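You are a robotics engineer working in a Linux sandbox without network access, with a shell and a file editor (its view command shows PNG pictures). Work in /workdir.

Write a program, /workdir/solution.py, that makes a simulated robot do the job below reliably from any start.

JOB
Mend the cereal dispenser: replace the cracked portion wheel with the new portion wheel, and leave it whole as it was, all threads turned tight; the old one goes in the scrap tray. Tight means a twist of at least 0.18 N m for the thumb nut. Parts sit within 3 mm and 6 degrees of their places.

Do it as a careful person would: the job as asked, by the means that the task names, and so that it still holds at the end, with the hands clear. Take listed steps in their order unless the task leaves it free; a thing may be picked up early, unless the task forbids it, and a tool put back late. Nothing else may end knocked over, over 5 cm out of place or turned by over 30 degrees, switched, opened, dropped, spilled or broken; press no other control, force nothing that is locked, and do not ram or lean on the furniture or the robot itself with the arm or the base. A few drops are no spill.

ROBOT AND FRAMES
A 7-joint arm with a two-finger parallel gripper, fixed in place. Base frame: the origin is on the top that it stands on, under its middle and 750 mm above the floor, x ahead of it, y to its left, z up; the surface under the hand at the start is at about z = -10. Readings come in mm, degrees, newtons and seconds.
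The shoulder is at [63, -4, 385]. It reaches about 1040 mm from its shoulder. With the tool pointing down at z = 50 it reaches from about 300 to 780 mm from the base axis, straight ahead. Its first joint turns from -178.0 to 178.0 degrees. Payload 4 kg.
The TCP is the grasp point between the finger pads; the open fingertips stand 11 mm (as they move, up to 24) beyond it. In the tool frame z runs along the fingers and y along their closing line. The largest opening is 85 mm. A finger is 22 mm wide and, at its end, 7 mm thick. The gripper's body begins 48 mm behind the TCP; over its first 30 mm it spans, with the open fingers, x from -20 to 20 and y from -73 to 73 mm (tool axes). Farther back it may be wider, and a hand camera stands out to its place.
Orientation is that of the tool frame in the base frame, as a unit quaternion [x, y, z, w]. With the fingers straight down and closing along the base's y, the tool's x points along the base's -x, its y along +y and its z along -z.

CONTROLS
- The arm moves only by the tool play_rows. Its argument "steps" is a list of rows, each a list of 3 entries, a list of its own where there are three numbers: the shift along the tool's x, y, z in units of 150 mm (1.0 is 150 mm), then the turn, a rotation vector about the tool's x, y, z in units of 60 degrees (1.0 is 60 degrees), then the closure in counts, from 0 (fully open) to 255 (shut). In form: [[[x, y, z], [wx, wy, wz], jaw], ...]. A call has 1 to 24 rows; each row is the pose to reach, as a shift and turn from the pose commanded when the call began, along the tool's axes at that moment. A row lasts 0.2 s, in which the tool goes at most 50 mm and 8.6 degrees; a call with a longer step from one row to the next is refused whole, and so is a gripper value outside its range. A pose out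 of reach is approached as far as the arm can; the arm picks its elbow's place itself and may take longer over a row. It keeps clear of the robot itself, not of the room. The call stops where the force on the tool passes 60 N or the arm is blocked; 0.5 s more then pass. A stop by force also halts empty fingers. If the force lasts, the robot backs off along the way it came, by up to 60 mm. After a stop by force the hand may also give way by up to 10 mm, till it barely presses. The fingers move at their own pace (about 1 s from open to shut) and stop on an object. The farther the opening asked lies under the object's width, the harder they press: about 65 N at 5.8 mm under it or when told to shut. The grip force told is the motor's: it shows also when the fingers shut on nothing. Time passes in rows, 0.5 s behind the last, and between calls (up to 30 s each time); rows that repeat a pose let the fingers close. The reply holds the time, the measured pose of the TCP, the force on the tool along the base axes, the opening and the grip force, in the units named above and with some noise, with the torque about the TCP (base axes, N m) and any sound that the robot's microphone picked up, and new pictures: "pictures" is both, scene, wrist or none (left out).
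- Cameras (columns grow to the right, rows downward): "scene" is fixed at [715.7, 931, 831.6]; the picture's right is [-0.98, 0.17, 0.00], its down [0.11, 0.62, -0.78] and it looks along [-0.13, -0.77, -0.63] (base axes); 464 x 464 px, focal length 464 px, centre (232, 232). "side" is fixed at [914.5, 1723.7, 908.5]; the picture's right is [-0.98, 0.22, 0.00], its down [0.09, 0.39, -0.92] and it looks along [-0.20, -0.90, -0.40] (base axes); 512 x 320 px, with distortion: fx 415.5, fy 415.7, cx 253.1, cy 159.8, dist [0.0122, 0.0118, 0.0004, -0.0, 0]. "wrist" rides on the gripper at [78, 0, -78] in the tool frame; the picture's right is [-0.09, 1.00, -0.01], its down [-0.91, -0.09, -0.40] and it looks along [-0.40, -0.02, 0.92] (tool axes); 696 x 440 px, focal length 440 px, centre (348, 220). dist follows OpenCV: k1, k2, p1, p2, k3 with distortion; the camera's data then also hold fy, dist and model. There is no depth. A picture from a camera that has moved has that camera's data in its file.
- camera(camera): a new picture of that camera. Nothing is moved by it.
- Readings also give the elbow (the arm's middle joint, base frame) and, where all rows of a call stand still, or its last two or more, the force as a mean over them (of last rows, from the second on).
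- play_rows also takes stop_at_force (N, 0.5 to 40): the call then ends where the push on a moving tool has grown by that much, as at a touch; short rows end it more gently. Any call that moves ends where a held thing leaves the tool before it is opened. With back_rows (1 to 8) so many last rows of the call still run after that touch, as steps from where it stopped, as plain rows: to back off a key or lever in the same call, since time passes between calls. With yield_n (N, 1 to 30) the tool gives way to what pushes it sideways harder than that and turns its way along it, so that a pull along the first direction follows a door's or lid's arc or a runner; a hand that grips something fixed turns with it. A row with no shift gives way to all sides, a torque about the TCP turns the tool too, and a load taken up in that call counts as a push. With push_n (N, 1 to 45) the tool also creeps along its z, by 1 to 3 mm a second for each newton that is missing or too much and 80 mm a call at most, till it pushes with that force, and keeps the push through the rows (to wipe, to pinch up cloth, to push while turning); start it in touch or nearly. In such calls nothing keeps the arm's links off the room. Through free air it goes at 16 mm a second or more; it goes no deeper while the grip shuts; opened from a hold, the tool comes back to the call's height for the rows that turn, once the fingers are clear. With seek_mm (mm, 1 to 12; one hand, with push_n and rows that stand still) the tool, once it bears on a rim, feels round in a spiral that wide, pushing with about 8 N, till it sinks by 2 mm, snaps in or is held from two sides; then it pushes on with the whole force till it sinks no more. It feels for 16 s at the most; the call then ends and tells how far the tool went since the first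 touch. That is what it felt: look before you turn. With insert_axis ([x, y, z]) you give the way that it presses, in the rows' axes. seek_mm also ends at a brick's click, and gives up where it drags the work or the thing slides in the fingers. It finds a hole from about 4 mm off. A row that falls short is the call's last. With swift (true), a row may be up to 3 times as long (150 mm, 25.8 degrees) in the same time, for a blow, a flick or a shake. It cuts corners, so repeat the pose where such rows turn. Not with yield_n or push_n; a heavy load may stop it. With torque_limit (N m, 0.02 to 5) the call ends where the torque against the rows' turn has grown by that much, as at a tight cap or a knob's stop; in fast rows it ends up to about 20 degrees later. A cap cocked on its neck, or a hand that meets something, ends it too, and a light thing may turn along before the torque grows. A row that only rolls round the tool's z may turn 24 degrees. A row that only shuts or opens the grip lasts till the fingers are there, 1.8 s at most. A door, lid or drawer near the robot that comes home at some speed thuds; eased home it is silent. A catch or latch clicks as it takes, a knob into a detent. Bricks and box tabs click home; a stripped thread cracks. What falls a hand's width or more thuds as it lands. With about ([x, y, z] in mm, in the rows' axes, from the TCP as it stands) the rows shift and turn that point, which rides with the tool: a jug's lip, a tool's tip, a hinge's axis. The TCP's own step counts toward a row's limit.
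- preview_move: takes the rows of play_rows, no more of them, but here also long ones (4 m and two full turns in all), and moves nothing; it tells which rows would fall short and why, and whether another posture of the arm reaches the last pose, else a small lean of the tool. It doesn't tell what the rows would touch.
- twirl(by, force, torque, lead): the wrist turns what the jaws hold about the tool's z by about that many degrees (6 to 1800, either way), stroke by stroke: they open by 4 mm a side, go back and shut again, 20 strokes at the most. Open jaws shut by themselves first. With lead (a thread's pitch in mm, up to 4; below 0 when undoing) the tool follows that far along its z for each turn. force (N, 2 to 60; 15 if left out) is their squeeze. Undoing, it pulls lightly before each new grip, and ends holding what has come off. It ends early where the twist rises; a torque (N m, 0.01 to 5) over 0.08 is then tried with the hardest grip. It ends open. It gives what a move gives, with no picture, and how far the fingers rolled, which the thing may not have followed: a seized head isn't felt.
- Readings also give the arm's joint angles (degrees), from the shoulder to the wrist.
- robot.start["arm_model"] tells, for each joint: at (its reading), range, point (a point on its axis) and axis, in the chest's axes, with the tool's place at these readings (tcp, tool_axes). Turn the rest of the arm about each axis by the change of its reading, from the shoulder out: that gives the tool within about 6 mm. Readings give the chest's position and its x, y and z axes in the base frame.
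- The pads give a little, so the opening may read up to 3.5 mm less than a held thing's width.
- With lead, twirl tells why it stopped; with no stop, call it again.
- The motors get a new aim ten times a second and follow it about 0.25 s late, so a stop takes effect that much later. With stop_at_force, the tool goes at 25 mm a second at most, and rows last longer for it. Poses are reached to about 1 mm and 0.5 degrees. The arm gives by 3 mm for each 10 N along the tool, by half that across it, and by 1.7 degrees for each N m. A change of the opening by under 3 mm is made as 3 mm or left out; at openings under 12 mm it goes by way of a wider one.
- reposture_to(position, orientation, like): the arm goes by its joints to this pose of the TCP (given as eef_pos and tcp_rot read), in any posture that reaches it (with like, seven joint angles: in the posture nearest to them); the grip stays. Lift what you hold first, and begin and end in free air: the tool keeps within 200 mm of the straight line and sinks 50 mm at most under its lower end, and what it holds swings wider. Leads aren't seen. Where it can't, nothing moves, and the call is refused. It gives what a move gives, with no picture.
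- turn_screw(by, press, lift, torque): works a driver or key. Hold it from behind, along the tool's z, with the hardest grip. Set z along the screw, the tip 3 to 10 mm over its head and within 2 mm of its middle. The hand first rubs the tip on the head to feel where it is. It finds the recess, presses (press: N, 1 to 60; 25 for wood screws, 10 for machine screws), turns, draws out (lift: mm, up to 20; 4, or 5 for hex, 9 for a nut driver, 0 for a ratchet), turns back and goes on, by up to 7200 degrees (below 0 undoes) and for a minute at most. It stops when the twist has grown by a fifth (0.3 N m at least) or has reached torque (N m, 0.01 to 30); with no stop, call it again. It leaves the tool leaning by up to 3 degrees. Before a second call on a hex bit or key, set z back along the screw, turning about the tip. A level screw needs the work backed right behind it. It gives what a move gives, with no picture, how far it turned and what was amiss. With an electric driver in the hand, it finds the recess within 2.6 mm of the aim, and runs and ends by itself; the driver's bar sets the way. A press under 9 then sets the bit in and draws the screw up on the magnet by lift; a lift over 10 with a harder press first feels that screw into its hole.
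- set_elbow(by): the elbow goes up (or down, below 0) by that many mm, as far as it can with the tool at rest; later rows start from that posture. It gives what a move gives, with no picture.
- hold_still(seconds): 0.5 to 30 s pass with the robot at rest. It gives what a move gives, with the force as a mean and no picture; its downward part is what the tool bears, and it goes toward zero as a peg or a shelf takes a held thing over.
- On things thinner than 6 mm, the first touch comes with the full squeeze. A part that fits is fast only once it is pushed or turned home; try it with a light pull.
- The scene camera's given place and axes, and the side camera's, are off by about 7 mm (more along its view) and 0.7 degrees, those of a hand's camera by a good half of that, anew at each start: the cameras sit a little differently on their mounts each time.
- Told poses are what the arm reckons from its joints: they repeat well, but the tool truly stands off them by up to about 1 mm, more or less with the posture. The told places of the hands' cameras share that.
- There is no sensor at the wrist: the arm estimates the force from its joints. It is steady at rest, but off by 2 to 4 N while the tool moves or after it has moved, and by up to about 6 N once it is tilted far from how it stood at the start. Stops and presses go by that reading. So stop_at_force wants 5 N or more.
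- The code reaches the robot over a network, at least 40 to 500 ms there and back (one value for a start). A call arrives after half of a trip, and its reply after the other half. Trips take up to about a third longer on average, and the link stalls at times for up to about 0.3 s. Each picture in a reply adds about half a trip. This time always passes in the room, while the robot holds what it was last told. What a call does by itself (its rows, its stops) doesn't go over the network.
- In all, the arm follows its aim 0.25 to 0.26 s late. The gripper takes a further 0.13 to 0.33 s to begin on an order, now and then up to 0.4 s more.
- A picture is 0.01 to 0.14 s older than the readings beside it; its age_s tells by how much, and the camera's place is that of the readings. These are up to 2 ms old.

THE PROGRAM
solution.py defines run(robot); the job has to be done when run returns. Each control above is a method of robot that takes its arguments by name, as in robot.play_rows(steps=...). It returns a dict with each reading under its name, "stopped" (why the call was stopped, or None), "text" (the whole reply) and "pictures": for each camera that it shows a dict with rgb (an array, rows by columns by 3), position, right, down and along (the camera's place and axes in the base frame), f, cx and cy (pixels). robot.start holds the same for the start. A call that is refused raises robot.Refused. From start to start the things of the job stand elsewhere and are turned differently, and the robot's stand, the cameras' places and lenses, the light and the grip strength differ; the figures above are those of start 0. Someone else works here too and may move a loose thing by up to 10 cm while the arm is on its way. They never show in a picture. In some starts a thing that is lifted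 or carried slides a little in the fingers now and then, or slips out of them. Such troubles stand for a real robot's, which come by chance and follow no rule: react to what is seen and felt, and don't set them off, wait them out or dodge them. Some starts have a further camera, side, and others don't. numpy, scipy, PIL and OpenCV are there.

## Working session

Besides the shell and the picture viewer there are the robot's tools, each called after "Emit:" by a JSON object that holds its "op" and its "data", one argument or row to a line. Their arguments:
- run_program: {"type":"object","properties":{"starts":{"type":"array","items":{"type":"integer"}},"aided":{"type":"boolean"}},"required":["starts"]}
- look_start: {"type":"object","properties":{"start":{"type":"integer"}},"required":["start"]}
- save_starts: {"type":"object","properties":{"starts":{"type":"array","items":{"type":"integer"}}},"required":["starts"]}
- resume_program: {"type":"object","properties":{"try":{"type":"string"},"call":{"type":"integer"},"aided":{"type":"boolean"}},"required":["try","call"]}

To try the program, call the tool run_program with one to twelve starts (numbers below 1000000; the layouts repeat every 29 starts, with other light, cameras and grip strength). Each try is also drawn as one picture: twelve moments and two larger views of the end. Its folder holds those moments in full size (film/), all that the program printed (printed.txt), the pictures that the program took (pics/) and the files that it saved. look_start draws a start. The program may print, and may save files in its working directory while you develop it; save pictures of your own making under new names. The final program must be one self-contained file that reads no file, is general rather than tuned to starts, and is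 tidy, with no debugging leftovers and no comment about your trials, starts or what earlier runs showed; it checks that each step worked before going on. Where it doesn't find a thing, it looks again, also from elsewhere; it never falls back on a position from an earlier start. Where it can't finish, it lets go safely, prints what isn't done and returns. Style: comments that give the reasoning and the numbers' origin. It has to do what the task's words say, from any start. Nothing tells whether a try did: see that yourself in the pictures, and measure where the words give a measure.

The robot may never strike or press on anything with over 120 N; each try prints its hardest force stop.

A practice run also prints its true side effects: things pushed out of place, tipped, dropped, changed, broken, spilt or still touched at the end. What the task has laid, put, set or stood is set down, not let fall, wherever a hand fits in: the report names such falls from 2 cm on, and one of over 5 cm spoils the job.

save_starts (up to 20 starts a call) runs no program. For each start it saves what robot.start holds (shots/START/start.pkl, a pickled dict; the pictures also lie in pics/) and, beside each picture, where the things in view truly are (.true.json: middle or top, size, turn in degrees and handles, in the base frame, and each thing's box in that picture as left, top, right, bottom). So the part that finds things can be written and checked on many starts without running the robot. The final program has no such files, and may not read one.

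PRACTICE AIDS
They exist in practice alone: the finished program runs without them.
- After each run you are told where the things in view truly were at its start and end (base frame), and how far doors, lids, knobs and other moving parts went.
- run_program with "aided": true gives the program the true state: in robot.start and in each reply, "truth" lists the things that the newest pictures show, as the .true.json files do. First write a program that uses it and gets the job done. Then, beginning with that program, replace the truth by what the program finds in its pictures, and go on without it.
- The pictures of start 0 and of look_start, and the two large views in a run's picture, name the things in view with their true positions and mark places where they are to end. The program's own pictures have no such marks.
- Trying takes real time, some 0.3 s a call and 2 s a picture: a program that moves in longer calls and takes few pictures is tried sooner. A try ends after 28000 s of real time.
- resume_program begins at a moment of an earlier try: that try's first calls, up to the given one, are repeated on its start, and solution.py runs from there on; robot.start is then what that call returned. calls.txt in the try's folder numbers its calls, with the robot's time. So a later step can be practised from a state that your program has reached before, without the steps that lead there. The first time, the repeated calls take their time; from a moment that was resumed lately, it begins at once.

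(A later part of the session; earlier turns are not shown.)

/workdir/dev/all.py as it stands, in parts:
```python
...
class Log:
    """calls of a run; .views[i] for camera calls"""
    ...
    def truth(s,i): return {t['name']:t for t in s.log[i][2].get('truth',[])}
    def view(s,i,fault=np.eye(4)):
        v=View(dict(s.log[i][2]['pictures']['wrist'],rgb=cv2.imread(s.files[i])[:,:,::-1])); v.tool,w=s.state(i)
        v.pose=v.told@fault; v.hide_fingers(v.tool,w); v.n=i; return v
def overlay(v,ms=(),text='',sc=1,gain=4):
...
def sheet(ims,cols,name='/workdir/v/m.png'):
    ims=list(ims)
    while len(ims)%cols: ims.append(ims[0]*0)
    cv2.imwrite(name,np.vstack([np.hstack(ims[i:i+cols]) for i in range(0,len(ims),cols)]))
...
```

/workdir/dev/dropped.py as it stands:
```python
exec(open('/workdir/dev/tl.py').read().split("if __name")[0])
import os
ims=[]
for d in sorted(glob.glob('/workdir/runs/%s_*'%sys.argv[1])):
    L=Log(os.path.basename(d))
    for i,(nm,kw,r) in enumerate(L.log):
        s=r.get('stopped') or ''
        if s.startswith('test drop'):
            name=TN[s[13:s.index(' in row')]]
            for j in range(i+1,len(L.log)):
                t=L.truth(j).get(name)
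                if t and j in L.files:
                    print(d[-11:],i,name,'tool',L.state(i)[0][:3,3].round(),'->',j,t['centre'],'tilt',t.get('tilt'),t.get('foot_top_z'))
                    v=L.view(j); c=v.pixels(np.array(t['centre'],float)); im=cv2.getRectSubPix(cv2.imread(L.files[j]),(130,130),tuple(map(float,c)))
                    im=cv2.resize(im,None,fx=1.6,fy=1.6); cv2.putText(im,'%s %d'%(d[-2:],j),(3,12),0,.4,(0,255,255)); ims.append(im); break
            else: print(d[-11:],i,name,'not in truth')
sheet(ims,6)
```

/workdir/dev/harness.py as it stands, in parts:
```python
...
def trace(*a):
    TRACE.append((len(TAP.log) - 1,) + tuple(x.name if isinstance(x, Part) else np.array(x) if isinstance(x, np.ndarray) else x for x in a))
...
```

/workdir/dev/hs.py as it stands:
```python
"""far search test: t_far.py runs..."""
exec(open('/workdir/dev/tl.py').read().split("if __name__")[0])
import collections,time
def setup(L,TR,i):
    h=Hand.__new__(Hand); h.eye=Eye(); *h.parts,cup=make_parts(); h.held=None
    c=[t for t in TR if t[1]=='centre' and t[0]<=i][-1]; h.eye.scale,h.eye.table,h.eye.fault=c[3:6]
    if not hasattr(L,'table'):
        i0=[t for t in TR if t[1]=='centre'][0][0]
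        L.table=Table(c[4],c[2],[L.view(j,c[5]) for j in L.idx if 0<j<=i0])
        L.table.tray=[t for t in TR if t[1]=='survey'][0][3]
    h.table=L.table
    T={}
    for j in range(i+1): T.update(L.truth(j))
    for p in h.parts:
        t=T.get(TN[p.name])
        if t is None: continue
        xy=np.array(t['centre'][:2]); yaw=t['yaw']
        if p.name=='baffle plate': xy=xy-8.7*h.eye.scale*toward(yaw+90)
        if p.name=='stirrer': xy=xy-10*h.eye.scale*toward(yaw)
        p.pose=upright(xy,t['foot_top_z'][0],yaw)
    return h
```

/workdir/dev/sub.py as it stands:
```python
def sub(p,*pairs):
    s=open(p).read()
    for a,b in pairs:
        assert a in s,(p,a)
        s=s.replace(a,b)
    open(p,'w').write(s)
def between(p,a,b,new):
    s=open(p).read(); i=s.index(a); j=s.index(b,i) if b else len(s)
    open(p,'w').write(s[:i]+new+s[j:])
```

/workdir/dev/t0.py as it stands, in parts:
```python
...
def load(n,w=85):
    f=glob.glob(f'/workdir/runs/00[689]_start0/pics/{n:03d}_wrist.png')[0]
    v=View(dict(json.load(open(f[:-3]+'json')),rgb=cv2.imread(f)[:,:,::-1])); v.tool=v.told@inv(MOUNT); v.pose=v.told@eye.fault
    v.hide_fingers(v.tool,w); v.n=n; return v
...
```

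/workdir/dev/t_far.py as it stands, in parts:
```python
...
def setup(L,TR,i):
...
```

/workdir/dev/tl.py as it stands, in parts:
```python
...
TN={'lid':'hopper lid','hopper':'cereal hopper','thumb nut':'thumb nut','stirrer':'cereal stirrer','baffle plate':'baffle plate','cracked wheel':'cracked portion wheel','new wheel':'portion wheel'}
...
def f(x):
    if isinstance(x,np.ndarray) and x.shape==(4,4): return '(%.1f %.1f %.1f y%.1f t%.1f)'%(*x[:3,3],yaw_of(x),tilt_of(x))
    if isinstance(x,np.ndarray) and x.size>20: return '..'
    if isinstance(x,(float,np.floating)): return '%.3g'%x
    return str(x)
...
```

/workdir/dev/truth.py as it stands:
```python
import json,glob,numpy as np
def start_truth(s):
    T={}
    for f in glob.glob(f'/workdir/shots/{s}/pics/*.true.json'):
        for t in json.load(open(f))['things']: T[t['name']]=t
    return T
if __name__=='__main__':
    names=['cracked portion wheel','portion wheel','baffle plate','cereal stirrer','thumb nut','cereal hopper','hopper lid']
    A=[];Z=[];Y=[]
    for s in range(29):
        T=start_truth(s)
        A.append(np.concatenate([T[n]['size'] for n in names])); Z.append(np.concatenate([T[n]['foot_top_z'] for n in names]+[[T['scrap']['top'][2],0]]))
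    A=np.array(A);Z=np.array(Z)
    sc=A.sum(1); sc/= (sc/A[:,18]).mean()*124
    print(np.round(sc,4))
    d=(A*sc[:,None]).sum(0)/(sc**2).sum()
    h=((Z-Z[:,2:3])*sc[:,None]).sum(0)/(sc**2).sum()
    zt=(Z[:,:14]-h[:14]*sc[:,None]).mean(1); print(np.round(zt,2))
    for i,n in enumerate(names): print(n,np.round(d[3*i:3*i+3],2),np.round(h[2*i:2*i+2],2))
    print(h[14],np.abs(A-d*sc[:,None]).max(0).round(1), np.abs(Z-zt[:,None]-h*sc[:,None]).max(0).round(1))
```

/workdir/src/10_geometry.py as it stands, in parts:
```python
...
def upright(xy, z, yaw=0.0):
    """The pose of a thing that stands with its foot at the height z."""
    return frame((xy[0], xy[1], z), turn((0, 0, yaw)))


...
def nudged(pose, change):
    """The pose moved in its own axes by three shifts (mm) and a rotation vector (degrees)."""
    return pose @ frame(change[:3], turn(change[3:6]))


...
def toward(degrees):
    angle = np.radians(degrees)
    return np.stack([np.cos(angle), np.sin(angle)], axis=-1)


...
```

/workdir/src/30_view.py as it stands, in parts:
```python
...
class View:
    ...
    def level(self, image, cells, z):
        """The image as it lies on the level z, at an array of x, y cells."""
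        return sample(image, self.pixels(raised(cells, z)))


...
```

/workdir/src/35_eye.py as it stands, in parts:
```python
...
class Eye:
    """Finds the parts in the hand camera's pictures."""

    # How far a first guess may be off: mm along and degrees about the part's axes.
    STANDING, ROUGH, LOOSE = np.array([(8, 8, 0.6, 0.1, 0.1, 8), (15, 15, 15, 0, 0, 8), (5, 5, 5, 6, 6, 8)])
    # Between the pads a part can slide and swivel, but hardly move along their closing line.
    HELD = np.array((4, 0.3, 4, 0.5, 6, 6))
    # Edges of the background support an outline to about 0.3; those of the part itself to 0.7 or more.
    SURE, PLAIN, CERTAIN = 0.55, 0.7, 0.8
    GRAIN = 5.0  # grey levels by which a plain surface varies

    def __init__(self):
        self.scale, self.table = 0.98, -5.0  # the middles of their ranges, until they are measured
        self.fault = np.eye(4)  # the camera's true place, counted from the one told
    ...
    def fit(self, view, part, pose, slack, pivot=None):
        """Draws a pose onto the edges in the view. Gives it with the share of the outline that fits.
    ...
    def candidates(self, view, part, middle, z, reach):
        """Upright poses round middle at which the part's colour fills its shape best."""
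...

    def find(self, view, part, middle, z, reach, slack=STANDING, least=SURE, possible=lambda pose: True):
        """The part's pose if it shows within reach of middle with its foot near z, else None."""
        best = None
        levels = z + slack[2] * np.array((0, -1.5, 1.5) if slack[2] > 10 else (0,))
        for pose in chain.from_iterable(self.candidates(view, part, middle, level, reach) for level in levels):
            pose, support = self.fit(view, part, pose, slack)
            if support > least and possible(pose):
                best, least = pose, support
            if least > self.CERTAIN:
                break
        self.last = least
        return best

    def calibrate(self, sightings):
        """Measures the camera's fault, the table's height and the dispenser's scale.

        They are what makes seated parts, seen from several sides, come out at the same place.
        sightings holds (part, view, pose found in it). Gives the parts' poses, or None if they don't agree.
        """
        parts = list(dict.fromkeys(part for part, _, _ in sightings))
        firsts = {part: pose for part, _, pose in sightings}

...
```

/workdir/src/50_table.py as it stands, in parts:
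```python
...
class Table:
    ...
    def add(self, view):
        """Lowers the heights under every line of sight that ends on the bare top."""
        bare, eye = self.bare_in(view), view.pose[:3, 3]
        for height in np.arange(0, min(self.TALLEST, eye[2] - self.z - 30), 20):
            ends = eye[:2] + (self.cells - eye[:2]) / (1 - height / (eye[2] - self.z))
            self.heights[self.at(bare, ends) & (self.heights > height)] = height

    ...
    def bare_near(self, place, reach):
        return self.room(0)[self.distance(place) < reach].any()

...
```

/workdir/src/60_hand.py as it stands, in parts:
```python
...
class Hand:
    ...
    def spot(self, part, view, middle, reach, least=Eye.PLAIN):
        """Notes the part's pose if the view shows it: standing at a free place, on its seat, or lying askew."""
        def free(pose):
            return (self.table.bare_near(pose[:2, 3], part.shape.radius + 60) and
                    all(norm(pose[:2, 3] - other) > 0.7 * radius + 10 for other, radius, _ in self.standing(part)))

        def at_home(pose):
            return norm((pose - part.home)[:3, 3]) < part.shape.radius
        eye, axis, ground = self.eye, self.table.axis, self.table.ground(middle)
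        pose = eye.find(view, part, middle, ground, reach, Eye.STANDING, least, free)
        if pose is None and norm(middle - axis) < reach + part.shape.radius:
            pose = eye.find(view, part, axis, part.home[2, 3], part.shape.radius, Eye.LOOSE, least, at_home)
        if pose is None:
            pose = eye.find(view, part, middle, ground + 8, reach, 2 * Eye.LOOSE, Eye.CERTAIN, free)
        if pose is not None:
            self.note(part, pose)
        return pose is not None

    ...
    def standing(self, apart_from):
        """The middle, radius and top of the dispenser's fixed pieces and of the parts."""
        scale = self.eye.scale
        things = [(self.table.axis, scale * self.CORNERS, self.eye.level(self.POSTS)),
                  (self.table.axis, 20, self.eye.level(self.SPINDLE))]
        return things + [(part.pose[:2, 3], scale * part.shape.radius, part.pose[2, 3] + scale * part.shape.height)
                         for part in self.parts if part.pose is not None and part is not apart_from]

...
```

View /workdir/v/m.png

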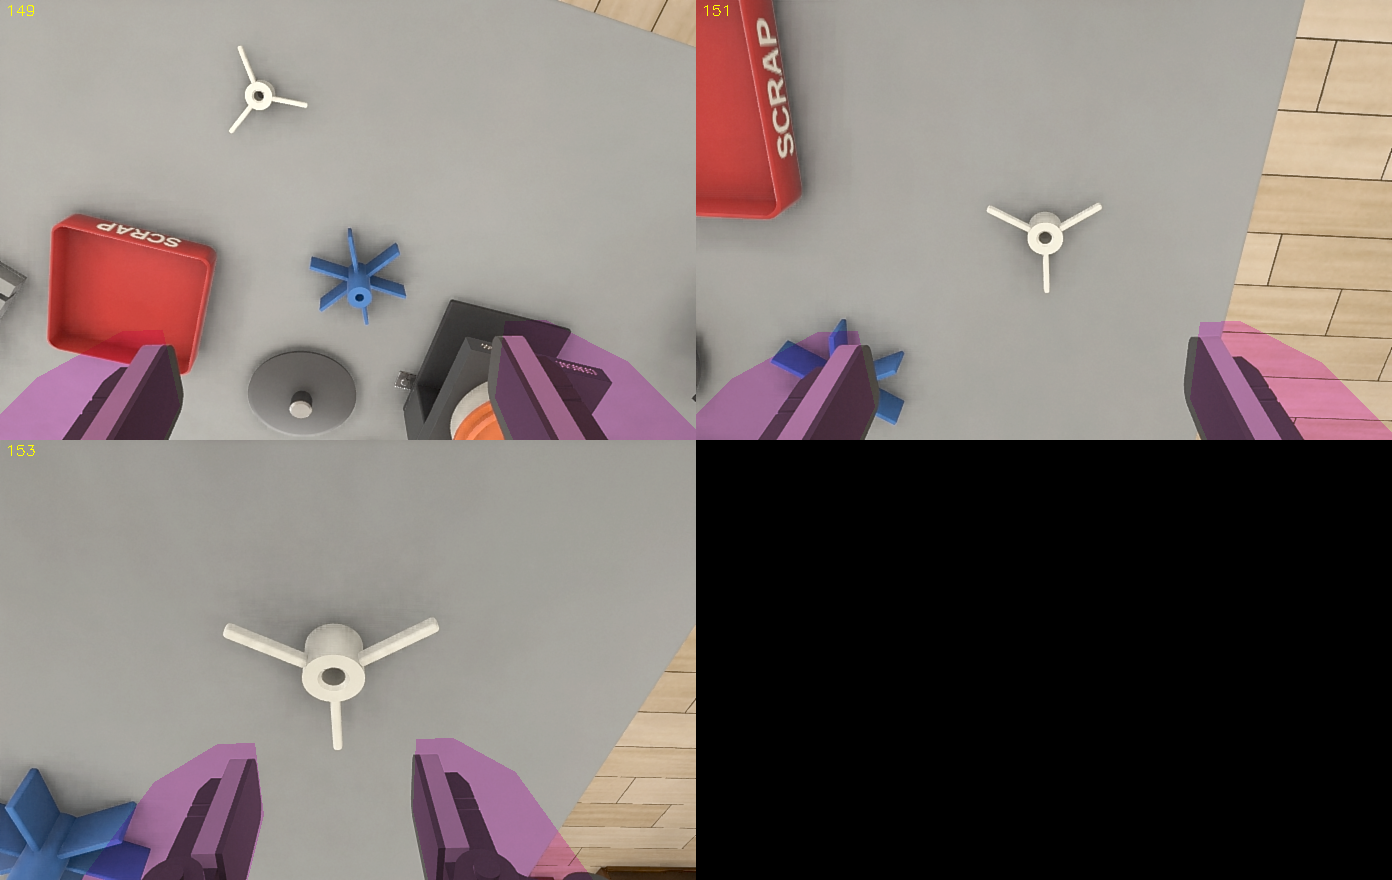

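Emit:
{"op": "run_program", "data": {
  "starts": [39,55,56,64,61,63,69,71],
  "aided": true
}}

```text
start 39: the program ran to its end; ended at 470 s after 197 calls; force stops 0; side effects: none; picture: runs/028_start39/film.png
truly, at the start (base frame, mm): portion wheel middle [400.0, 62.0, 23.0], turned -95.0 degrees; baffle plate middle [573.0, 111.0, 122.0], turned -145.0 degrees; cereal stirrer middle [560.0, 113.0, 148.0], turned -145.0 degrees; cereal hopper middle [568.0, 118.0, 171.0], turned -145.0 degrees; hopper lid middle [568.0, 118.0, 234.0], turned -145.0 degrees; thumb nut middle [568.0, 118.0, 166.0], turned -145.0 degrees; cracked portion wheel middle [568.0, 118.0, 112.0], turned -145.0 degrees; scrap top [436.0, -149.0, 1.0], turned -158.0 degrees
truly, at the end (base frame, mm): portion wheel middle [400.0, 62.0, 23.0], turned -95.0 degrees; baffle plate middle [573.0, 111.0, 122.0], turned -145.0 degrees; cereal stirrer middle [560.0, 113.0, 148.0], turned -145.0 degrees; cereal hopper middle [568.0, 118.0, 171.0], turned -145.0 degrees; hopper lid middle [694.0, -124.0, 14.0], turned -139.0 degrees; thumb nut middle [568.0, 118.0, 166.0], turned -145.0 degrees; cracked portion wheel middle [568.0, 118.0, 112.0], turned -145.0 degrees; scrap top [436.0, -149.0, 1.0], turned -158.0 degrees
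   [24] t=49 STOP test drop of lid in row 4 of 15
the arm did not arrive: test drop of lid in row 4 of 15; trying again
the lid is nowhere to be seen; trying again
the lid is nowhere to be seen; trying again
the lid is nowhere to be seen; trying again
Giving up, as the lid is nowhere to be seen. Not done: take off the lid
real 376 s, cpu 63, calls 195

start 55: the program ran to its end; ended at 1003 s after 412 calls; force stops 0; side effects: cd wheel old was dropped, not set down; picture: runs/028_start55/film.png
truly, at the start (base frame, mm): portion wheel middle [379.0, 80.0, 18.0], turned 70.0 degrees; baffle plate middle [560.0, 229.0, 114.0], turned -132.0 degrees; cereal stirrer middle [548.0, 228.0, 139.0], turned -132.0 degrees; cereal hopper middle [554.0, 235.0, 161.0], turned -132.0 degrees; hopper lid middle [554.0, 235.0, 223.0], turned -132.0 degrees; thumb nut middle [554.0, 235.0, 157.0], turned -132.0 degrees; cracked portion wheel middle [554.0, 235.0, 105.0], turned -132.0 degrees; scrap top [435.0, -99.0, -2.0], turned -127.0 degrees
truly, at the end (base frame, mm): portion wheel middle [379.0, 80.0, 18.0], turned 70.0 degrees; baffle plate middle [645.0, 8.0, 3.0], turned -150.0 degrees; cereal stirrer middle [417.0, -306.0, 3.0], turned -149.0 degrees; cereal hopper middle [346.0, 312.0, 46.0], turned -113.0 degrees; hopper lid middle [469.0, 441.0, 10.0], turned -120.0 degrees; thumb nut middle [345.0, 455.0, 1.0], turned 43.0 degrees; cracked portion wheel middle [515.0, 559.0, 21.0], turned 154.0 degrees; scrap top [435.0, -99.0, -2.0], turned -127.0 degrees; cinnamon shaker middle [-157.0, -571.0, 36.0], turned -132.0 degrees; sugar shaker middle [-217.0, -638.0, 36.0], turned -132.0 degrees; caramel sauce bottle middle [-143.0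, -691.0, 60.0], turned -132.0 degrees; blueberry jar middle [-83.0, -624.0, 37.0], turned -132.0 degrees; caddy base middle [-52.0, -431.0, 19.0], turned -132.0 degrees
   [24] t=46 STOP test drop of lid in row 13 of 16
the arm did not arrive: test drop of lid in row 13 of 16; trying again
   [51] t=96 STOP test drop of hopper in row 7 of 15
the arm did not arrive: test drop of hopper in row 7 of 15; trying again
   [170] t=362 STOP test drop of baffle plate in row 11 of 15
the arm did not arrive: test drop of baffle plate in row 11 ; trying again
   [207] t=439 STOP test drop of cracked wheel in row 1 of 21
the arm did not arrive: test drop of cracked wheel in row 1 ; trying again
the cracked wheel is nowhere to be seen; trying again
the cracked wheel is nowhere to be seen; trying again
the cracked wheel is nowhere to be seen; trying again
Giving up, as the cracked wheel is nowhere to be seen. Not done: scrap the cracked wheel
real 817 s, cpu 128, calls 404

start 56: the program ran to its end; ended at 430 s after 204 calls; force stops 0; side effects: none; picture: runs/028_start56/film.png
truly, at the start (base frame, mm): portion wheel middle [472.0, 248.0, 23.0], turned 123.0 degrees; baffle plate middle [286.0, 310.0, 119.0], turned 7.0 degrees; cereal stirrer middle [297.0, 303.0, 144.0], turned 7.0 degrees; cereal hopper middle [287.0, 302.0, 166.0], turned 7.0 degrees; hopper lid middle [287.0, 302.0, 228.0], turned 7.0 degrees; thumb nut middle [287.0, 302.0, 161.0], turned 7.0 degrees; cracked portion wheel middle [287.0, 302.0, 109.0], turned 7.0 degrees; scrap top [680.0, 358.0, 2.0], turned 7.0 degrees; leaflet middle [-12.0, 527.0, 121.0], turned 16.0 degrees
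truly, at the end (base frame, mm): portion wheel middle [472.0, 248.0, 23.0], turned 123.0 degrees; baffle plate middle [286.0, 309.0, 119.0], turned 7.0 degrees; cereal stirrer middle [296.0, 302.0, 144.0], turned 7.0 degrees; cereal hopper middle [583.0, 392.0, 69.0], turned -149.0 degrees; hopper lid middle [415.0, 110.0, 14.0], turned -68.0 degrees; thumb nut middle [287.0, 302.0, 161.0], turned 7.0 degrees; cracked portion wheel middle [287.0, 301.0, 109.0], turned 7.0 degrees; scrap top [684.0, 356.0, 2.0], turned 9.0 degrees
   [47] t=93 STOP test drop of lid in row 11 of 15
the arm did not arrive: test drop of lid in row 11 of 15; trying again
   [74] t=143 STOP test drop of hopper in row 5 of 15
the arm did not arrive: test drop of hopper in row 5 of 15; trying again
the hopper is nowhere to be seen; trying again
the hopper is nowhere to be seen; trying again
the hopper is nowhere to be seen; trying again
Giving up, as the hopper is nowhere to be seen. Not done: take off the hopper
real 362 s, cpu 56, calls 200

start 64: the program ran to its end; ended at 480 s after 200 calls; force stops 0; side effects: none; picture: runs/028_start64/film.png
truly, at the start (base frame, mm): portion wheel middle [434.0, 166.0, 26.0], turned -161.0 degrees; baffle plate middle [431.0, 339.0, 130.0], turned -121.0 degrees; cereal stirrer middle [418.0, 334.0, 156.0], turned -121.0 degrees; cereal hopper middle [423.0, 343.0, 180.0], turned -121.0 degrees; hopper lid middle [423.0, 343.0, 246.0], turned -121.0 degrees; thumb nut middle [423.0, 343.0, 175.0], turned -121.0 degrees; cracked portion wheel middle [423.0, 343.0, 119.0], turned -121.0 degrees; scrap top [337.0, -15.0, 3.0], turned -121.0 degrees
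truly, at the end (base frame, mm): portion wheel middle [434.0, 166.0, 26.0], turned -161.0 degrees; baffle plate middle [431.0, 339.0, 130.0], turned -121.0 degrees; cereal stirrer middle [418.0, 334.0, 156.0], turned -121.0 degrees; cereal hopper middle [423.0, 343.0, 180.0], turned -121.0 degrees; hopper lid middle [548.0, 193.0, 17.0], turned -171.0 degrees; thumb nut middle [423.0, 343.0, 175.0], turned -121.0 degrees; cracked portion wheel middle [423.0, 343.0, 119.0], turned -121.0 degrees; scrap top [337.0, -15.0, 3.0], turned -121.0 degrees
   [24] t=49 STOP test drop of lid in row 3 of 18
the arm did not arrive: test drop of lid in row 3 of 18; trying again
the lid is nowhere to be seen; trying again
the lid is nowhere to be seen; trying again
the lid is nowhere to be seen; trying again
Giving up, as the lid is nowhere to be seen. Not done: take off the lid
real 386 s, cpu 63, calls 198

start 61: the program ran to its end; ended at 949 s after 438 calls; force stops 0; side effects: none; picture: runs/028_start61/film.png
truly, at the start (base frame, mm): portion wheel middle [455.0, 98.0, 21.0], turned 118.0 degrees; baffle plate middle [512.0, 258.0, 116.0], turned -124.0 degrees; cereal stirrer middle [500.0, 255.0, 141.0], turned -124.0 degrees; cereal hopper middle [506.0, 263.0, 162.0], turned -124.0 degrees; hopper lid middle [506.0, 263.0, 223.0], turned -124.0 degrees; thumb nut middle [506.0, 263.0, 158.0], turned -124.0 degrees; cracked portion wheel middle [506.0, 263.0, 106.0], turned -124.0 degrees; scrap top [355.0, -95.0, 0.0], turned -134.0 degrees
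truly, at the end (base frame, mm): portion wheel middle [506.0, 262.0, 106.0], turned 56.0 degrees; baffle plate middle [513.0, 258.0, 116.0], turned -125.0 degrees; cereal stirrer middle [501.0, 255.0, 141.0], turned -124.0 degrees; cereal hopper middle [507.0, 263.0, 162.0], turned -118.0 degrees; hopper lid middle [507.0, 263.0, 223.0], turned -142.0 degrees; thumb nut middle [506.0, 263.0, 158.0], turned 54.0 degrees; cracked portion wheel middle [354.0, -94.0, 25.0], turned -175.0 degrees; scrap top [355.0, -95.0, 0.0], turned -134.0 degrees; handle board middle [282.0, -303.0, 65.0], turned -100.0 degrees; scrap tray middle [355.0, -95.0, 12.0], turned -134.0 degrees; cross divider middle [231.0, -294.0, 23.0], turned -100.0 degrees; divider rest middle [231.0, -294.0, 6.0], turned -100.0 degrees; cross divider middle [179.0, -285.0, 23.0], turned -100.0 degrees; toppings sign middle [95.0, -249.0, 19.0], turned -160.0 degrees
   [24] t=51 STOP test drop of lid in row 9 of 15
the arm did not arrive: test drop of lid in row 9 of 15; trying again
   [51] t=109 STOP test drop of hopper in row 2 of 15
the arm did not arrive: test drop of hopper in row 2 of 15; trying again
   [164] t=388 STOP test drop of baffle plate in row 3 of 14
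the arm did not arrive: test drop of baffle plate in row 3 o; trying again
   [201] t=488 STOP test drop of cracked wheel in row 13 of 21
the arm did not arrive: test drop of cracked wheel in row 13; trying again
   [240] t=577 STOP test drop of new wheel in row 1 of 14
the arm did not arrive: test drop of new wheel in row 1 of 1; trying again
   [384] t=866 STOP stopped in row 5: the held thing left the tool; the commanded pose is now the measured one
the arm did not arrive: stopped in row 5: the held thing lef; trying again
The dispenser is mended.
real 770 s, cpu 24, calls 428

start 63: the program ran to its end; ended at 424 s after 182 calls; force stops 0; side effects: none; picture: runs/028_start63/film.png
truly, at the start (base frame, mm): portion wheel middle [500.0, 223.0, 24.0], turned 9.0 degrees; baffle plate middle [330.0, 259.0, 117.0], turned 11.0 degrees; cereal stirrer middle [341.0, 253.0, 142.0], turned 11.0 degrees; cereal hopper middle [332.0, 251.0, 163.0], turned 11.0 degrees; hopper lid middle [332.0, 251.0, 223.0], turned 11.0 degrees; thumb nut middle [332.0, 251.0, 159.0], turned 11.0 degrees; cracked portion wheel middle [332.0, 251.0, 108.0], turned 11.0 degrees; scrap top [588.0, 436.0, 3.0], turned 0.0 degrees
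truly, at the end (base frame, mm): portion wheel middle [500.0, 223.0, 24.0], turned 9.0 degrees; baffle plate middle [331.0, 259.0, 117.0], turned 11.0 degrees; cereal stirrer middle [341.0, 253.0, 142.0], turned 11.0 degrees; cereal hopper middle [191.0, 83.0, 60.0], turned 167.0 degrees; hopper lid middle [635.0, 115.0, 15.0], turned -20.0 degrees; thumb nut middle [332.0, 251.0, 159.0], turned 11.0 degrees; cracked portion wheel middle [332.0, 251.0, 108.0], turned 11.0 degrees; scrap top [588.0, 436.0, 3.0], turned 0.0 degrees
   [24] t=54 STOP test drop of lid in row 15 of 18
the arm did not arrive: test drop of lid in row 15 of 18; trying again
   [51] t=109 STOP test drop of hopper in row 3 of 15
the arm did not arrive: test drop of hopper in row 3 of 15; trying again
the hopper is nowhere to be seen; trying again
the hopper is nowhere to be seen; trying again
the hopper is nowhere to be seen; trying again
Giving up, as the hopper is nowhere to be seen. Not done: take off the hopper
real 348 s, cpu 57, calls 178

start 69: the program ran to its end; ended at 469 s after 216 calls; force stops 0; side effects: cd hopper on the floor; picture: runs/028_start69/film.png
truly, at the start (base frame, mm): portion wheel middle [556.0, -212.0, 22.0], turned 178.0 degrees; baffle plate middle [476.0, -37.0, 118.0], turned -34.0 degrees; cereal stirrer middle [479.0, -49.0, 144.0], turned -34.0 degrees; cereal hopper middle [471.0, -44.0, 166.0], turned -34.0 degrees; hopper lid middle [471.0, -44.0, 228.0], turned -34.0 degrees; thumb nut middle [471.0, -44.0, 161.0], turned -34.0 degrees; cracked portion wheel middle [471.0, -44.0, 109.0], turned -34.0 degrees; scrap top [750.0, -94.0, 1.0], turned -22.0 degrees
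truly, at the end (base frame, mm): portion wheel middle [556.0, -212.0, 22.0], turned 178.0 degrees; baffle plate middle [475.0, -38.0, 118.0], turned -34.0 degrees; cereal stirrer middle [479.0, -49.0, 144.0], turned -34.0 degrees; cereal hopper middle [2420.0, -961.0, -682.0], turned -46.0 degrees; hopper lid middle [340.0, 116.0, 13.0], turned -173.0 degrees; thumb nut middle [471.0, -44.0, 161.0], turned -34.0 degrees; cracked portion wheel middle [471.0, -44.0, 109.0], turned -34.0 degrees; scrap top [750.0, -94.0, 1.0], turned -22.0 degrees
   [26] t=62 STOP test drop of lid in row 18 of 21
the arm did not arrive: test drop of lid in row 18 of 21; trying again
   [57] t=125 STOP test drop of hopper in row 4 of 16
the arm did not arrive: test drop of hopper in row 4 of 16; trying again
the hopper is nowhere to be seen; trying again
the hopper is nowhere to be seen; trying again
the hopper is nowhere to be seen; trying again
Giving up, as the hopper is nowhere to be seen. Not done: take off the hopper
real 383 s, cpu 62, calls 212

start 71: the program ran to its end; ended at 528 s after 209 calls; force stops 0; side effects: none; picture: runs/028_start71/film.png
truly, at the start (base frame, mm): portion wheel middle [224.0, 444.0, 19.0], turned -116.0 degrees; baffle plate middle [198.0, 632.0, 119.0], turned -85.0 degrees; cereal stirrer middle [190.0, 621.0, 145.0], turned -85.0 degrees; cereal hopper middle [189.0, 631.0, 168.0], turned -85.0 degrees; hopper lid middle [189.0, 631.0, 232.0], turned -85.0 degrees; thumb nut middle [189.0, 631.0, 163.0], turned -85.0 degrees; cracked portion wheel middle [189.0, 631.0, 109.0], turned -85.0 degrees; scrap top [462.0, 374.0, -3.0], turned -69.0 degrees
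truly, at the end (base frame, mm): portion wheel middle [223.0, 444.0, 19.0], turned -116.0 degrees; baffle plate middle [198.0, 632.0, 119.0], turned -85.0 degrees; cereal stirrer middle [190.0, 621.0, 145.0], turned -85.0 degrees; cereal hopper middle [189.0, 631.0, 168.0], turned -85.0 degrees; hopper lid middle [271.0, 438.0, 35.0], turned -84.0 degrees; thumb nut middle [189.0, 631.0, 163.0], turned -85.0 degrees; cracked portion wheel middle [189.0, 631.0, 109.0], turned -85.0 degrees; scrap top [462.0, 374.0, -3.0], turned -69.0 degrees
   [24] t=54 STOP test drop of lid in row 5 of 18
the arm did not arrive: test drop of lid in row 5 of 18; trying again
the lid is nowhere to be seen; trying again
the lid is nowhere to be seen; trying again
the lid is nowhere to be seen; trying again
Giving up, as the lid is nowhere to be seen. Not done: take off the lid
real 426 s, cpu 75, calls 207
```

```bash
cd /workdir && sed -i 's/(130,130)/(260,260)/; s/fx=1.6,fy=1.6/fx=.8,fy=.8/' dev/dropped.py && python3 dev/dropped.py 028; python3 dev/tl.py 028_start61 378 392 | cut -c1-150
```

```text
028_start39 24 hopper lid tool [650. -51. 292.] -> 30 [694.0, -124.0, 14.0] tilt 180 [-3.0, 31.0]
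028_start55 24 hopper lid tool [399. 459.  94.] -> 30 [401.0, 460.0, 10.0] tilt 0 [-6.0, 26.0]
028_start55 51 cereal hopper tool [294. 338. 304.] -> 57 [263.0, 347.0, 46.0] tilt 0 [-6.0, 99.0]
028_start55 170 baffle plate tool [660. -35.  84.] -> 176 [662.0, -43.0, 3.0] tilt 0 [-6.0, 13.0]
028_start55 207 cracked portion wheel tool [554. 235. 344.] -> 213 [515.0, 559.0, 21.0] tilt 142 [-28.0, 69.0]
028_start56 47 hopper lid tool [415. 110.  98.] -> 53 [404.0, 113.0, 14.0] tilt 0 [-2.0, 30.0]
028_start56 74 cereal hopper tool [476. 371. 310.] -> 80 [583.0, 392.0, 69.0] tilt 160 [-11.0, 149.0]
028_start61 24 hopper lid tool [660. 101. 171.] -> 30 [659.0, 92.0, 13.0] tilt 0 [-4.0, 29.0]
028_start61 51 cereal hopper tool [464. 248. 305.] -> 57 [504.0, 263.0, 162.0] tilt 0 [110.0, 215.0]
028_start61 164 baffle plate tool [485. 368. 214.] -> 170 [503.0, 301.0, 125.0] tilt 21 [81.0, 168.0]
028_start61 201 cracked portion wheel tool [448.  -1. 348.] -> 207 [449.0, 33.0, 35.0] tilt 20 [-4.0, 74.0]
028_start61 240 portion wheel tool [455.  96. 209.] -> 246 [443.0, 99.0, 21.0] tilt 0 [-4.0, 46.0]
028_start63 24 hopper lid tool [635. 115.  97.] -> 30 [642.0, 96.0, 15.0] tilt 0 [-1.0, 31.0]
028_start63 51 cereal hopper tool [419. 112. 305.] -> 57 [191.0, 83.0, 60.0] tilt 90 [-18.0, 137.0]
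028_start64 24 hopper lid tool [509. 212. 306.] -> 30 [548.0, 193.0, 17.0] tilt 178 [-3.0, 38.0]
028_start69 26 hopper lid tool [336. 110. 286.] -> 32 [307.0, 66.0, 13.0] tilt 0 [-3.0, 30.0]
028_start69 57 cereal hopper tool [ 441. -206.  320.] -> 63 [2420.0, -961.0, -682.0] tilt 90 [-763.0, -601.0]
028_start71 24 hopper lid tool [269. 409. 291.] -> 30 [271.0, 438.0, 35.0] tilt 29 [-19.0, 89.0]
028_start61 [ 0.95 -3.81]
378 PIC 440_ 
    378 hover hopper 1.2 1.26
379 t857 3 325.8 280.1 133.6 tw-16 w 25.9 g0 F-2 -1 0 Tz 0.25 
380 t860 9 stop_a=7.0 325.1 280.2 95.0 tw-17 w 25.9 g0 F0 0 1 Tz 0.06 
381 PIC 443_ 
382 t862 1 325.2 280.3 95.3 tw-16 w 4.8 g82 F-0 0 1 Tz 0.08 
    382 gripped hopper (296.1 331.5 -3.1 y0.0 t0.0)
383 t864 2 stop_a=25 325.1 279.9 103.5 tw-17 w 4.8 g82 F-1 1 -4 Tz 0.04  cereal hoppe 296 331 foot 5 y-117 t0
384 t866 15 325.5 280.0 271.2 tw-17 w 0.0 g66 F-2 -0 -2 Tz 0.13 row 5: the held thing left th cereal hoppe 306 333 foot -4 y-117 t0
    384 trouble the arm did not arrive: stopped in row 5: the held thing left the tool; the commanded pose is now the measured one
385 t866 1 325.6 280.1 271.3 tw-17 w 0.0 g65 F-2 -0 -2 Tz 0.11 
386 t868 1 325.6 280.1 271.2 tw-17 w 1.9 g0 F-2 -0 -2 Tz 0.08 
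387 t870 1 325.6 280.0 271.1 tw-16 w 22.1 g0 F-2 -0 -2 Tz 0.08 
388 t873 12 stop_a=25 325.3 279.9 321.5 tw-16 w 22.1 g0 F-1 -2 0 Tz 0.05 
389 t878 15 382.0 229.1 327.3 tw-79 w 85.1 g0 F-2 1 -1 Tz 0.04 
390 PIC 452_ 
391 t883 18 318.9 354.6 196.7 tw-0 w 85.1 g0 F-1 1 1 Tz 0.17 
392 PIC 454_ 
```

```bash
cd /workdir && cat dev/t_far.py | tail -22; cat > dev/t_askew.py <<'EOF'
exec(open('/workdir/dev/hs.py').read())
for d,i0,name in [('027_start68',256,'stirrer'),('027_start64',113,'thumb nut'),('028_start71',25,'lid'),('028_start61',165,'baffle plate'),('028_start61',202,'cracked wheel'),('028_start56',75,'hopper'),('028_start39',25,'lid'),('028_start64',25,'lid'),('028_start55',208,'cracked wheel')]:
    L=Log(d); TR=pickle.load(open(L.d+'/trace.pkl','rb'))
    for i in [j for j in L.idx if j>i0][:3]:
        h=setup(L,TR,i); c=[t for t in TR if t[1]=='centre' and t[0]<=i][-1]
        for p in h.parts: p.home=upright(c[2],h.eye.level(p.seat))
        p=[p for p in h.parts if p.name==name][0]; t=L.truth(i).get(TN[name]); true=p.pose; p.pose=None
        v=L.view(i,h.eye.fault); h.table.add(v); t0=time.time(); ok=h.spot(p,v,true[:2,3]+(40,40),260)
        print(d,i,name,t and (t['centre'],t.get('tilt')),ok and f(p.pose),'%.2f %.1fs'%(h.eye.last,time.time()-t0))
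EOF
python3 dev/t_askew.py
```

```text
        dn=[t[0] for t in TR if t[1]=='down']
        if len(dn)<5: continue
        ids=[i for i in L.idx if i>dn[4] and L.state(i)[0][2,3]>270]
        for i in ids[:12]:
            h=setup(L,TR,i); v=L.view(i,h.eye.fault)
            e,a=v.pose[:3,3],v.pose[:3,2]; mid=(e+a*(h.eye.table-e[2])/a[2])[:2]
            for p in h.parts:
                if p.pose is None or h.seated(p) or (only and not any(o in p.name for o in only)): continue
                true=p.pose; p.pose=None
                ring=carried(true,raised(arc(p.shape.radius*.9),p.shape.height*.7))
                vis=sample(v.open,v.pixels(ring)[None]).mean()>.95 and norm(true[:2,3]-mid)<250 and h.table.at(h.table.in_sight(v),ring).mean()>.7
                ok=h.spot(p,v,mid,260)
                res='right' if ok and norm((p.pose-true)[:2,3])<8 else 'FALSE' if ok else 'MISS' if vis else 'absent'
                S[p.name][res]+=1
                if ok: SUP[p.name,res].append(h.eye.fit(v,p,p.pose,Eye.STANDING/30)[1])
                if res.isupper():
                    ims.append(overlay(v,[(p,p.pose if ok else true,h.eye.scale)],'%s %d %s %s %.2f'%(d[-2:],i,p.name,res,h.eye.fit(v,p,p.pose if ok else true,Eye.STANDING/3)[1]),.5,1))
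                p.pose=true
    for k,c in S.items(): print(k,dict(c))
    for k,c in sorted(SUP.items()): print(k,np.sort(c)[:8] if k[1]=='right' else np.sort(c)[::-1][:8])
    print('%.0f s'%(time.time()-t0))
    if ims: sheet(ims[::(len(ims)+15)//16],4)
027_start68 261 stirrer ([619.0, -111.0, 20.0], 0) False 0.80 1.9s
027_start68 264 stirrer ([619.0, -111.0, 20.0], 0) False 0.80 2.1s
027_start68 266 stirrer ([619.0, -111.0, 20.0], 0) False 0.80 1.9s
027_start64 118 thumb nut ([618.0, 274.0, 11.0], 25) (621.0 271.9 3.6 y-0.1 t27.7) 0.84 0.7s
027_start64 120 thumb nut ([618.0, 274.0, 11.0], 25) False 0.80 0.3s
027_start64 122 thumb nut ([618.0, 274.0, 11.0], 25) (617.4 273.8 0.3 y39.2 t0.0) 1.00 0.1s
028_start71 30 lid ([271.0, 438.0, 35.0], 29) False 0.80 0.5s
028_start71 33 lid ([271.0, 438.0, 35.0], 29) False 0.80 0.5s
028_start71 35 lid ([271.0, 438.0, 35.0], 29) False 0.80 0.3s
028_start61 170 baffle plate ([503.0, 301.0, 125.0], 21) (497.6 301.6 114.1 y-133.9 t21.4) 0.96 2.1s
028_start61 172 baffle plate ([503.0, 301.0, 125.0], 21) (497.9 302.0 113.6 y-134.0 t20.8) 0.95 1.9s
028_start61 187 baffle plate ([441.0, 483.0, 6.0], 0) False 0.80 3.7s
028_start61 207 cracked wheel ([449.0, 33.0, 35.0], 20) (448.3 40.9 10.4 y55.9 t19.3) 0.95 0.7s
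028_start61 209 cracked wheel ([449.0, 33.0, 35.0], 20) (448.9 42.7 8.2 y56.1 t18.9) 0.99 0.5s
028_start61 212 cracked wheel ([449.0, 33.0, 35.0], 20) (449.0 40.6 12.3 y-2.7 t19.6) 0.99 0.6s
028_start56 80 hopper ([583.0, 392.0, 69.0], 160) False 0.80 0.3s
028_start56 83 hopper ([583.0, 392.0, 69.0], 160) (600.8 385.8 19.9 y1.1 t20.4) 1.24 0.2s
028_start56 85 hopper ([583.0, 392.0, 69.0], 160) False 0.80 0.4s
028_start39 30 lid ([694.0, -124.0, 14.0], 180) False 0.80 0.5s
028_start39 33 lid ([694.0, -124.0, 14.0], 180) False 0.80 0.4s
028_start39 35 lid ([694.0, -124.0, 14.0], 180) False 0.80 0.4s
028_start64 30 lid ([548.0, 193.0, 17.0], 178) False 0.80 0.6s
028_start64 33 lid ([548.0, 193.0, 17.0], 178) False 0.80 0.5s
028_start64 35 lid ([548.0, 193.0, 17.0], 178) False 0.80 0.5s
028_start55 213 cracked wheel ([515.0, 559.0, 21.0], 142) False 0.80 0.1s
028_start55 215 cracked wheel ([515.0, 559.0, 21.0], 142) False 0.80 0.0s
028_start55 218 cracked wheel ([515.0, 559.0, 21.0], 142) False 0.80 0.0s
```

```bash
cd /workdir && head -8 dev/t_far.py; cat > /tmp/e3.py <<'EOF'
exec(open('/workdir/dev/sub.py').read())
between('src/35_eye.py','    def find(self','    def calibrate','''    def guesses(self, view, part, middle, z, reach, slack):
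        """First guesses for fit. Where the slack is more than it bridges, they come at several heights and tilts."""
        rises = slack[2] * np.array((0, -1.5, 1.5) if slack[2] > 10 else (0,))
        tilts = [(0, 0), *(2 * slack[3] * toward(np.arange(0, 360, 60)) if slack[3] > 10 else ())]
        for rise in rises:
            for pose in self.candidates(view, part, middle, z + rise, reach)[:40 // len(tilts)]:
                yield from (nudged(pose, (0, 0, 0, *tilt, 0)) for tilt in tilts)

    def find(self, view, part, middle, z, reach, slack=STANDING, least=SURE, possible=lambda pose: True):
        """The part's pose if it shows within reach of middle with its foot near z, else None."""
        best = None
        for guess in self.guesses(view, part, middle, z, reach, slack):
            pose, support = self.fit(view, part, guess, slack)
            if support > least and possible(pose):
                best, least = pose, support
            if least > self.CERTAIN:
                break
        self.last = least
        return best

''')
sub('src/35_eye.py',
('''    STANDING, ROUGH, LOOSE = np.array([(8, 8, 0.6, 0.1, 0.1, 8), (15, 15, 15, 0, 0, 8), (5, 5, 5, 6, 6, 8)])
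''','''    STANDING = np.array((8, 8, 0.6, 0.1, 0.1, 8))  # upright on a known level
    ROUGH = np.array((15, 15, 15, 0, 0, 8))  # before the table's height and the scale are known
    LOOSE = np.array((5, 5, 5, 6, 6, 8))  # on its seat, but perhaps not fully home
    ASKEW = np.array((10, 10, 12, 12, 12, 16))  # fallen onto something
'''))
between('src/60_hand.py','        def free(pose):','        def at_home','''        def apart(pose, share=0.0):
            """On the table, and not another thing's rim or knob mistaken for it."""
            return self.table.bare_near(pose[:2, 3], part.shape.radius + 60) and all(
                norm(pose[:2, 3] - other) > max(share * radius + 10, 20) for other, radius, _ in self.standing(part))

''')
sub('src/60_hand.py',
('Eye.STANDING, least, free)','Eye.STANDING, least, partial(apart, share=0.7))'),
('ground + 8, reach, 2 * Eye.LOOSE, Eye.CERTAIN, free)','ground + 18, reach, Eye.ASKEW, Eye.CERTAIN, apart)'))
EOF
python3 /tmp/e3.py && python3 dev/t_askew.py
```

```text
"""far search test: t_far.py runs..."""
exec(open('/workdir/dev/tl.py').read().split("if __name__")[0])
import collections,time
def setup(L,TR,i):
    h=Hand.__new__(Hand); h.eye=Eye(); *h.parts,cup=make_parts(); h.held=None
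    c=[t for t in TR if t[1]=='centre' and t[0]<=i][-1]; h.eye.scale,h.eye.table,h.eye.fault=c[3:6]
    if not hasattr(L,'table'):
        i0=[t for t in TR if t[1]=='centre'][0][0]
027_start68 261 stirrer ([619.0, -111.0, 20.0], 0) (615.0 -102.0 11.4 y55.4 t0.7) 0.97 1.2s
027_start68 264 stirrer ([619.0, -111.0, 20.0], 0) (614.2 -102.7 10.2 y54.7 t1.4) 0.95 1.5s
027_start68 266 stirrer ([619.0, -111.0, 20.0], 0) (614.3 -103.1 9.9 y54.3 t1.6) 0.91 1.4s
027_start64 118 thumb nut ([618.0, 274.0, 11.0], 25) (900.5 272.1 1.4 y1.7 t15.2) 0.81 1.2s
027_start64 120 thumb nut ([618.0, 274.0, 11.0], 25) False 0.80 1.4s
027_start64 122 thumb nut ([618.0, 274.0, 11.0], 25) (617.4 273.8 0.3 y39.2 t0.0) 1.00 0.1s
028_start71 30 lid ([271.0, 438.0, 35.0], 29) False 0.80 2.5s
028_start71 33 lid ([271.0, 438.0, 35.0], 29) False 0.80 2.6s
028_start71 35 lid ([271.0, 438.0, 35.0], 29) False 0.80 1.7s
028_start61 170 baffle plate ([503.0, 301.0, 125.0], 21) (497.6 301.6 114.1 y-133.9 t21.4) 0.96 1.9s
028_start61 172 baffle plate ([503.0, 301.0, 125.0], 21) (497.9 302.0 113.6 y-134.0 t20.8) 0.95 1.7s
028_start61 187 baffle plate ([441.0, 483.0, 6.0], 0) False 0.80 8.6s
028_start61 207 cracked wheel ([449.0, 33.0, 35.0], 20) (447.8 39.9 11.8 y55.9 t19.4) 0.96 0.8s
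028_start61 209 cracked wheel ([449.0, 33.0, 35.0], 20) (447.3 40.1 11.3 y56.2 t19.1) 0.98 0.5s
028_start61 212 cracked wheel ([449.0, 33.0, 35.0], 20) (449.1 40.6 12.4 y-2.7 t19.6) 0.99 0.6s
028_start56 80 hopper ([583.0, 392.0, 69.0], 160) False 0.80 1.9s
028_start56 83 hopper ([583.0, 392.0, 69.0], 160) (600.8 385.7 19.9 y1.1 t20.4) 1.24 0.2s
028_start56 85 hopper ([583.0, 392.0, 69.0], 160) (600.5 385.8 19.7 y2.1 t20.4) 1.16 0.3s
028_start39 30 lid ([694.0, -124.0, 14.0], 180) False 0.80 2.7s
028_start39 33 lid ([694.0, -124.0, 14.0], 180) False 0.80 2.2s
028_start39 35 lid ([694.0, -124.0, 14.0], 180) False 0.80 2.1s
028_start64 30 lid ([548.0, 193.0, 17.0], 178) False 0.80 2.7s
028_start64 33 lid ([548.0, 193.0, 17.0], 178) False 0.80 2.8s
028_start64 35 lid ([548.0, 193.0, 17.0], 178) False 0.80 2.6s
028_start55 213 cracked wheel ([515.0, 559.0, 21.0], 142) False 0.80 0.3s
028_start55 215 cracked wheel ([515.0, 559.0, 21.0], 142) False 0.80 0.1s
028_start55 218 cracked wheel ([515.0, 559.0, 21.0], 142) False 0.80 0.1s
```

```bash
cd /workdir && python3 - <<'EOF'
exec(open('/workdir/dev/all.py').read())
ims=[]
for d,i in [('028_start71',30),('028_start71',33),('027_start64',118),('027_start64',120),('028_start39',30),('028_start55',213)]:
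    L=Log(d); ims.append(overlay(L.view(i),text='%s %d'%(d,i),sc=.66))
sheet(ims,3)
EOF
```

```text
(no output)
```

View /workdir/v/m.png

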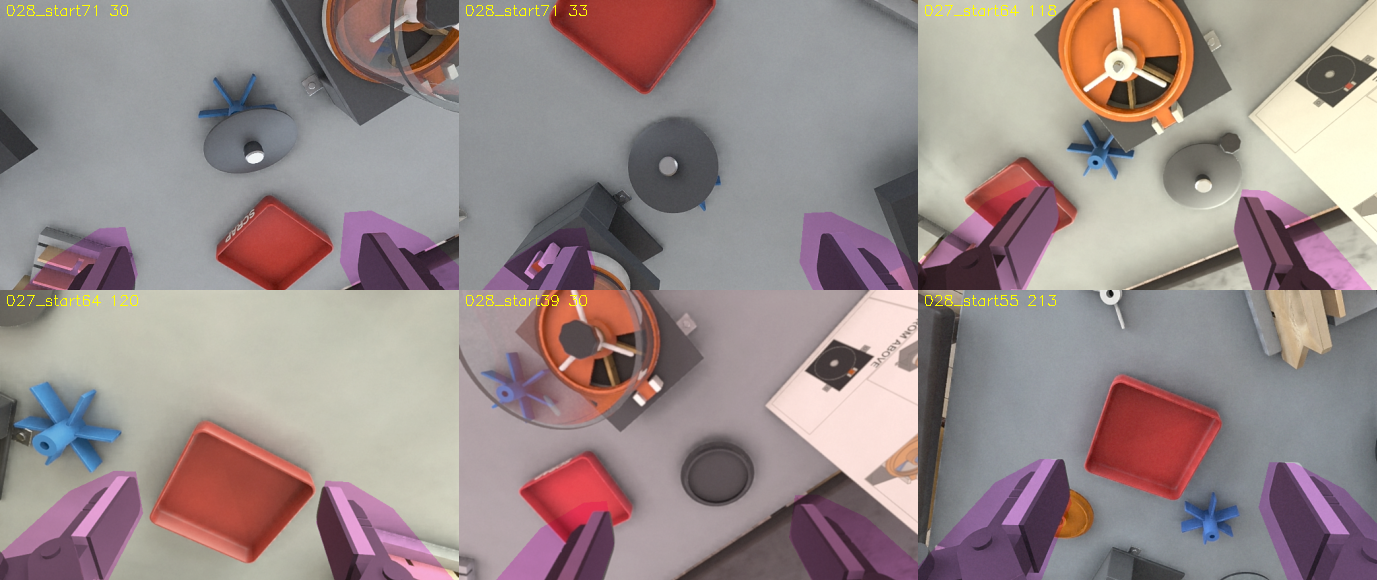

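```bash
cd /workdir && python3 - <<'EOF'
exec(open('/workdir/dev/hs.py').read())
L=Log('028_start71'); TR=pickle.load(open(L.d+'/trace.pkl','rb')); ims=[]
for i in (30,33):
    h=setup(L,TR,i); p=h.parts[0]; v=L.view(i,h.eye.fault); e=h.eye
    R=[e.fit(v,p,g,Eye.ASKEW) for g in e.guesses(v,p,np.array([271+40,438+40.]),e.table+18,260,Eye.ASKEW)]
    R.sort(key=lambda r:-r[1]); print([(f(a),round(b,2)) for a,b in R[:4]]); ims.append(overlay(v,[(p,R[0][0],e.scale)],sc=2)[250:700,450:950])
sheet(ims,2)
EOF
```

```text
[('(251.0 439.9 33.8 y2.4 t22.3)', np.float64(0.42)), ('(256.3 438.4 23.2 y2.3 t21.6)', np.float64(0.41)), ('(263.0 436.6 10.8 y2.5 t22.1)', np.float64(0.41)), ('(245.3 438.5 -45.2 y-2.7 t23.8)', np.float64(0.33))]
[('(264.0 439.9 19.8 y1.3 t28.6)', np.float64(0.78)), ('(264.0 439.9 19.9 y1.2 t28.5)', np.float64(0.77)), ('(264.1 439.9 20.0 y3.6 t28.7)', np.float64(0.77)), ('(264.0 439.9 19.9 y-3.0 t28.6)', np.float64(0.77))]
```

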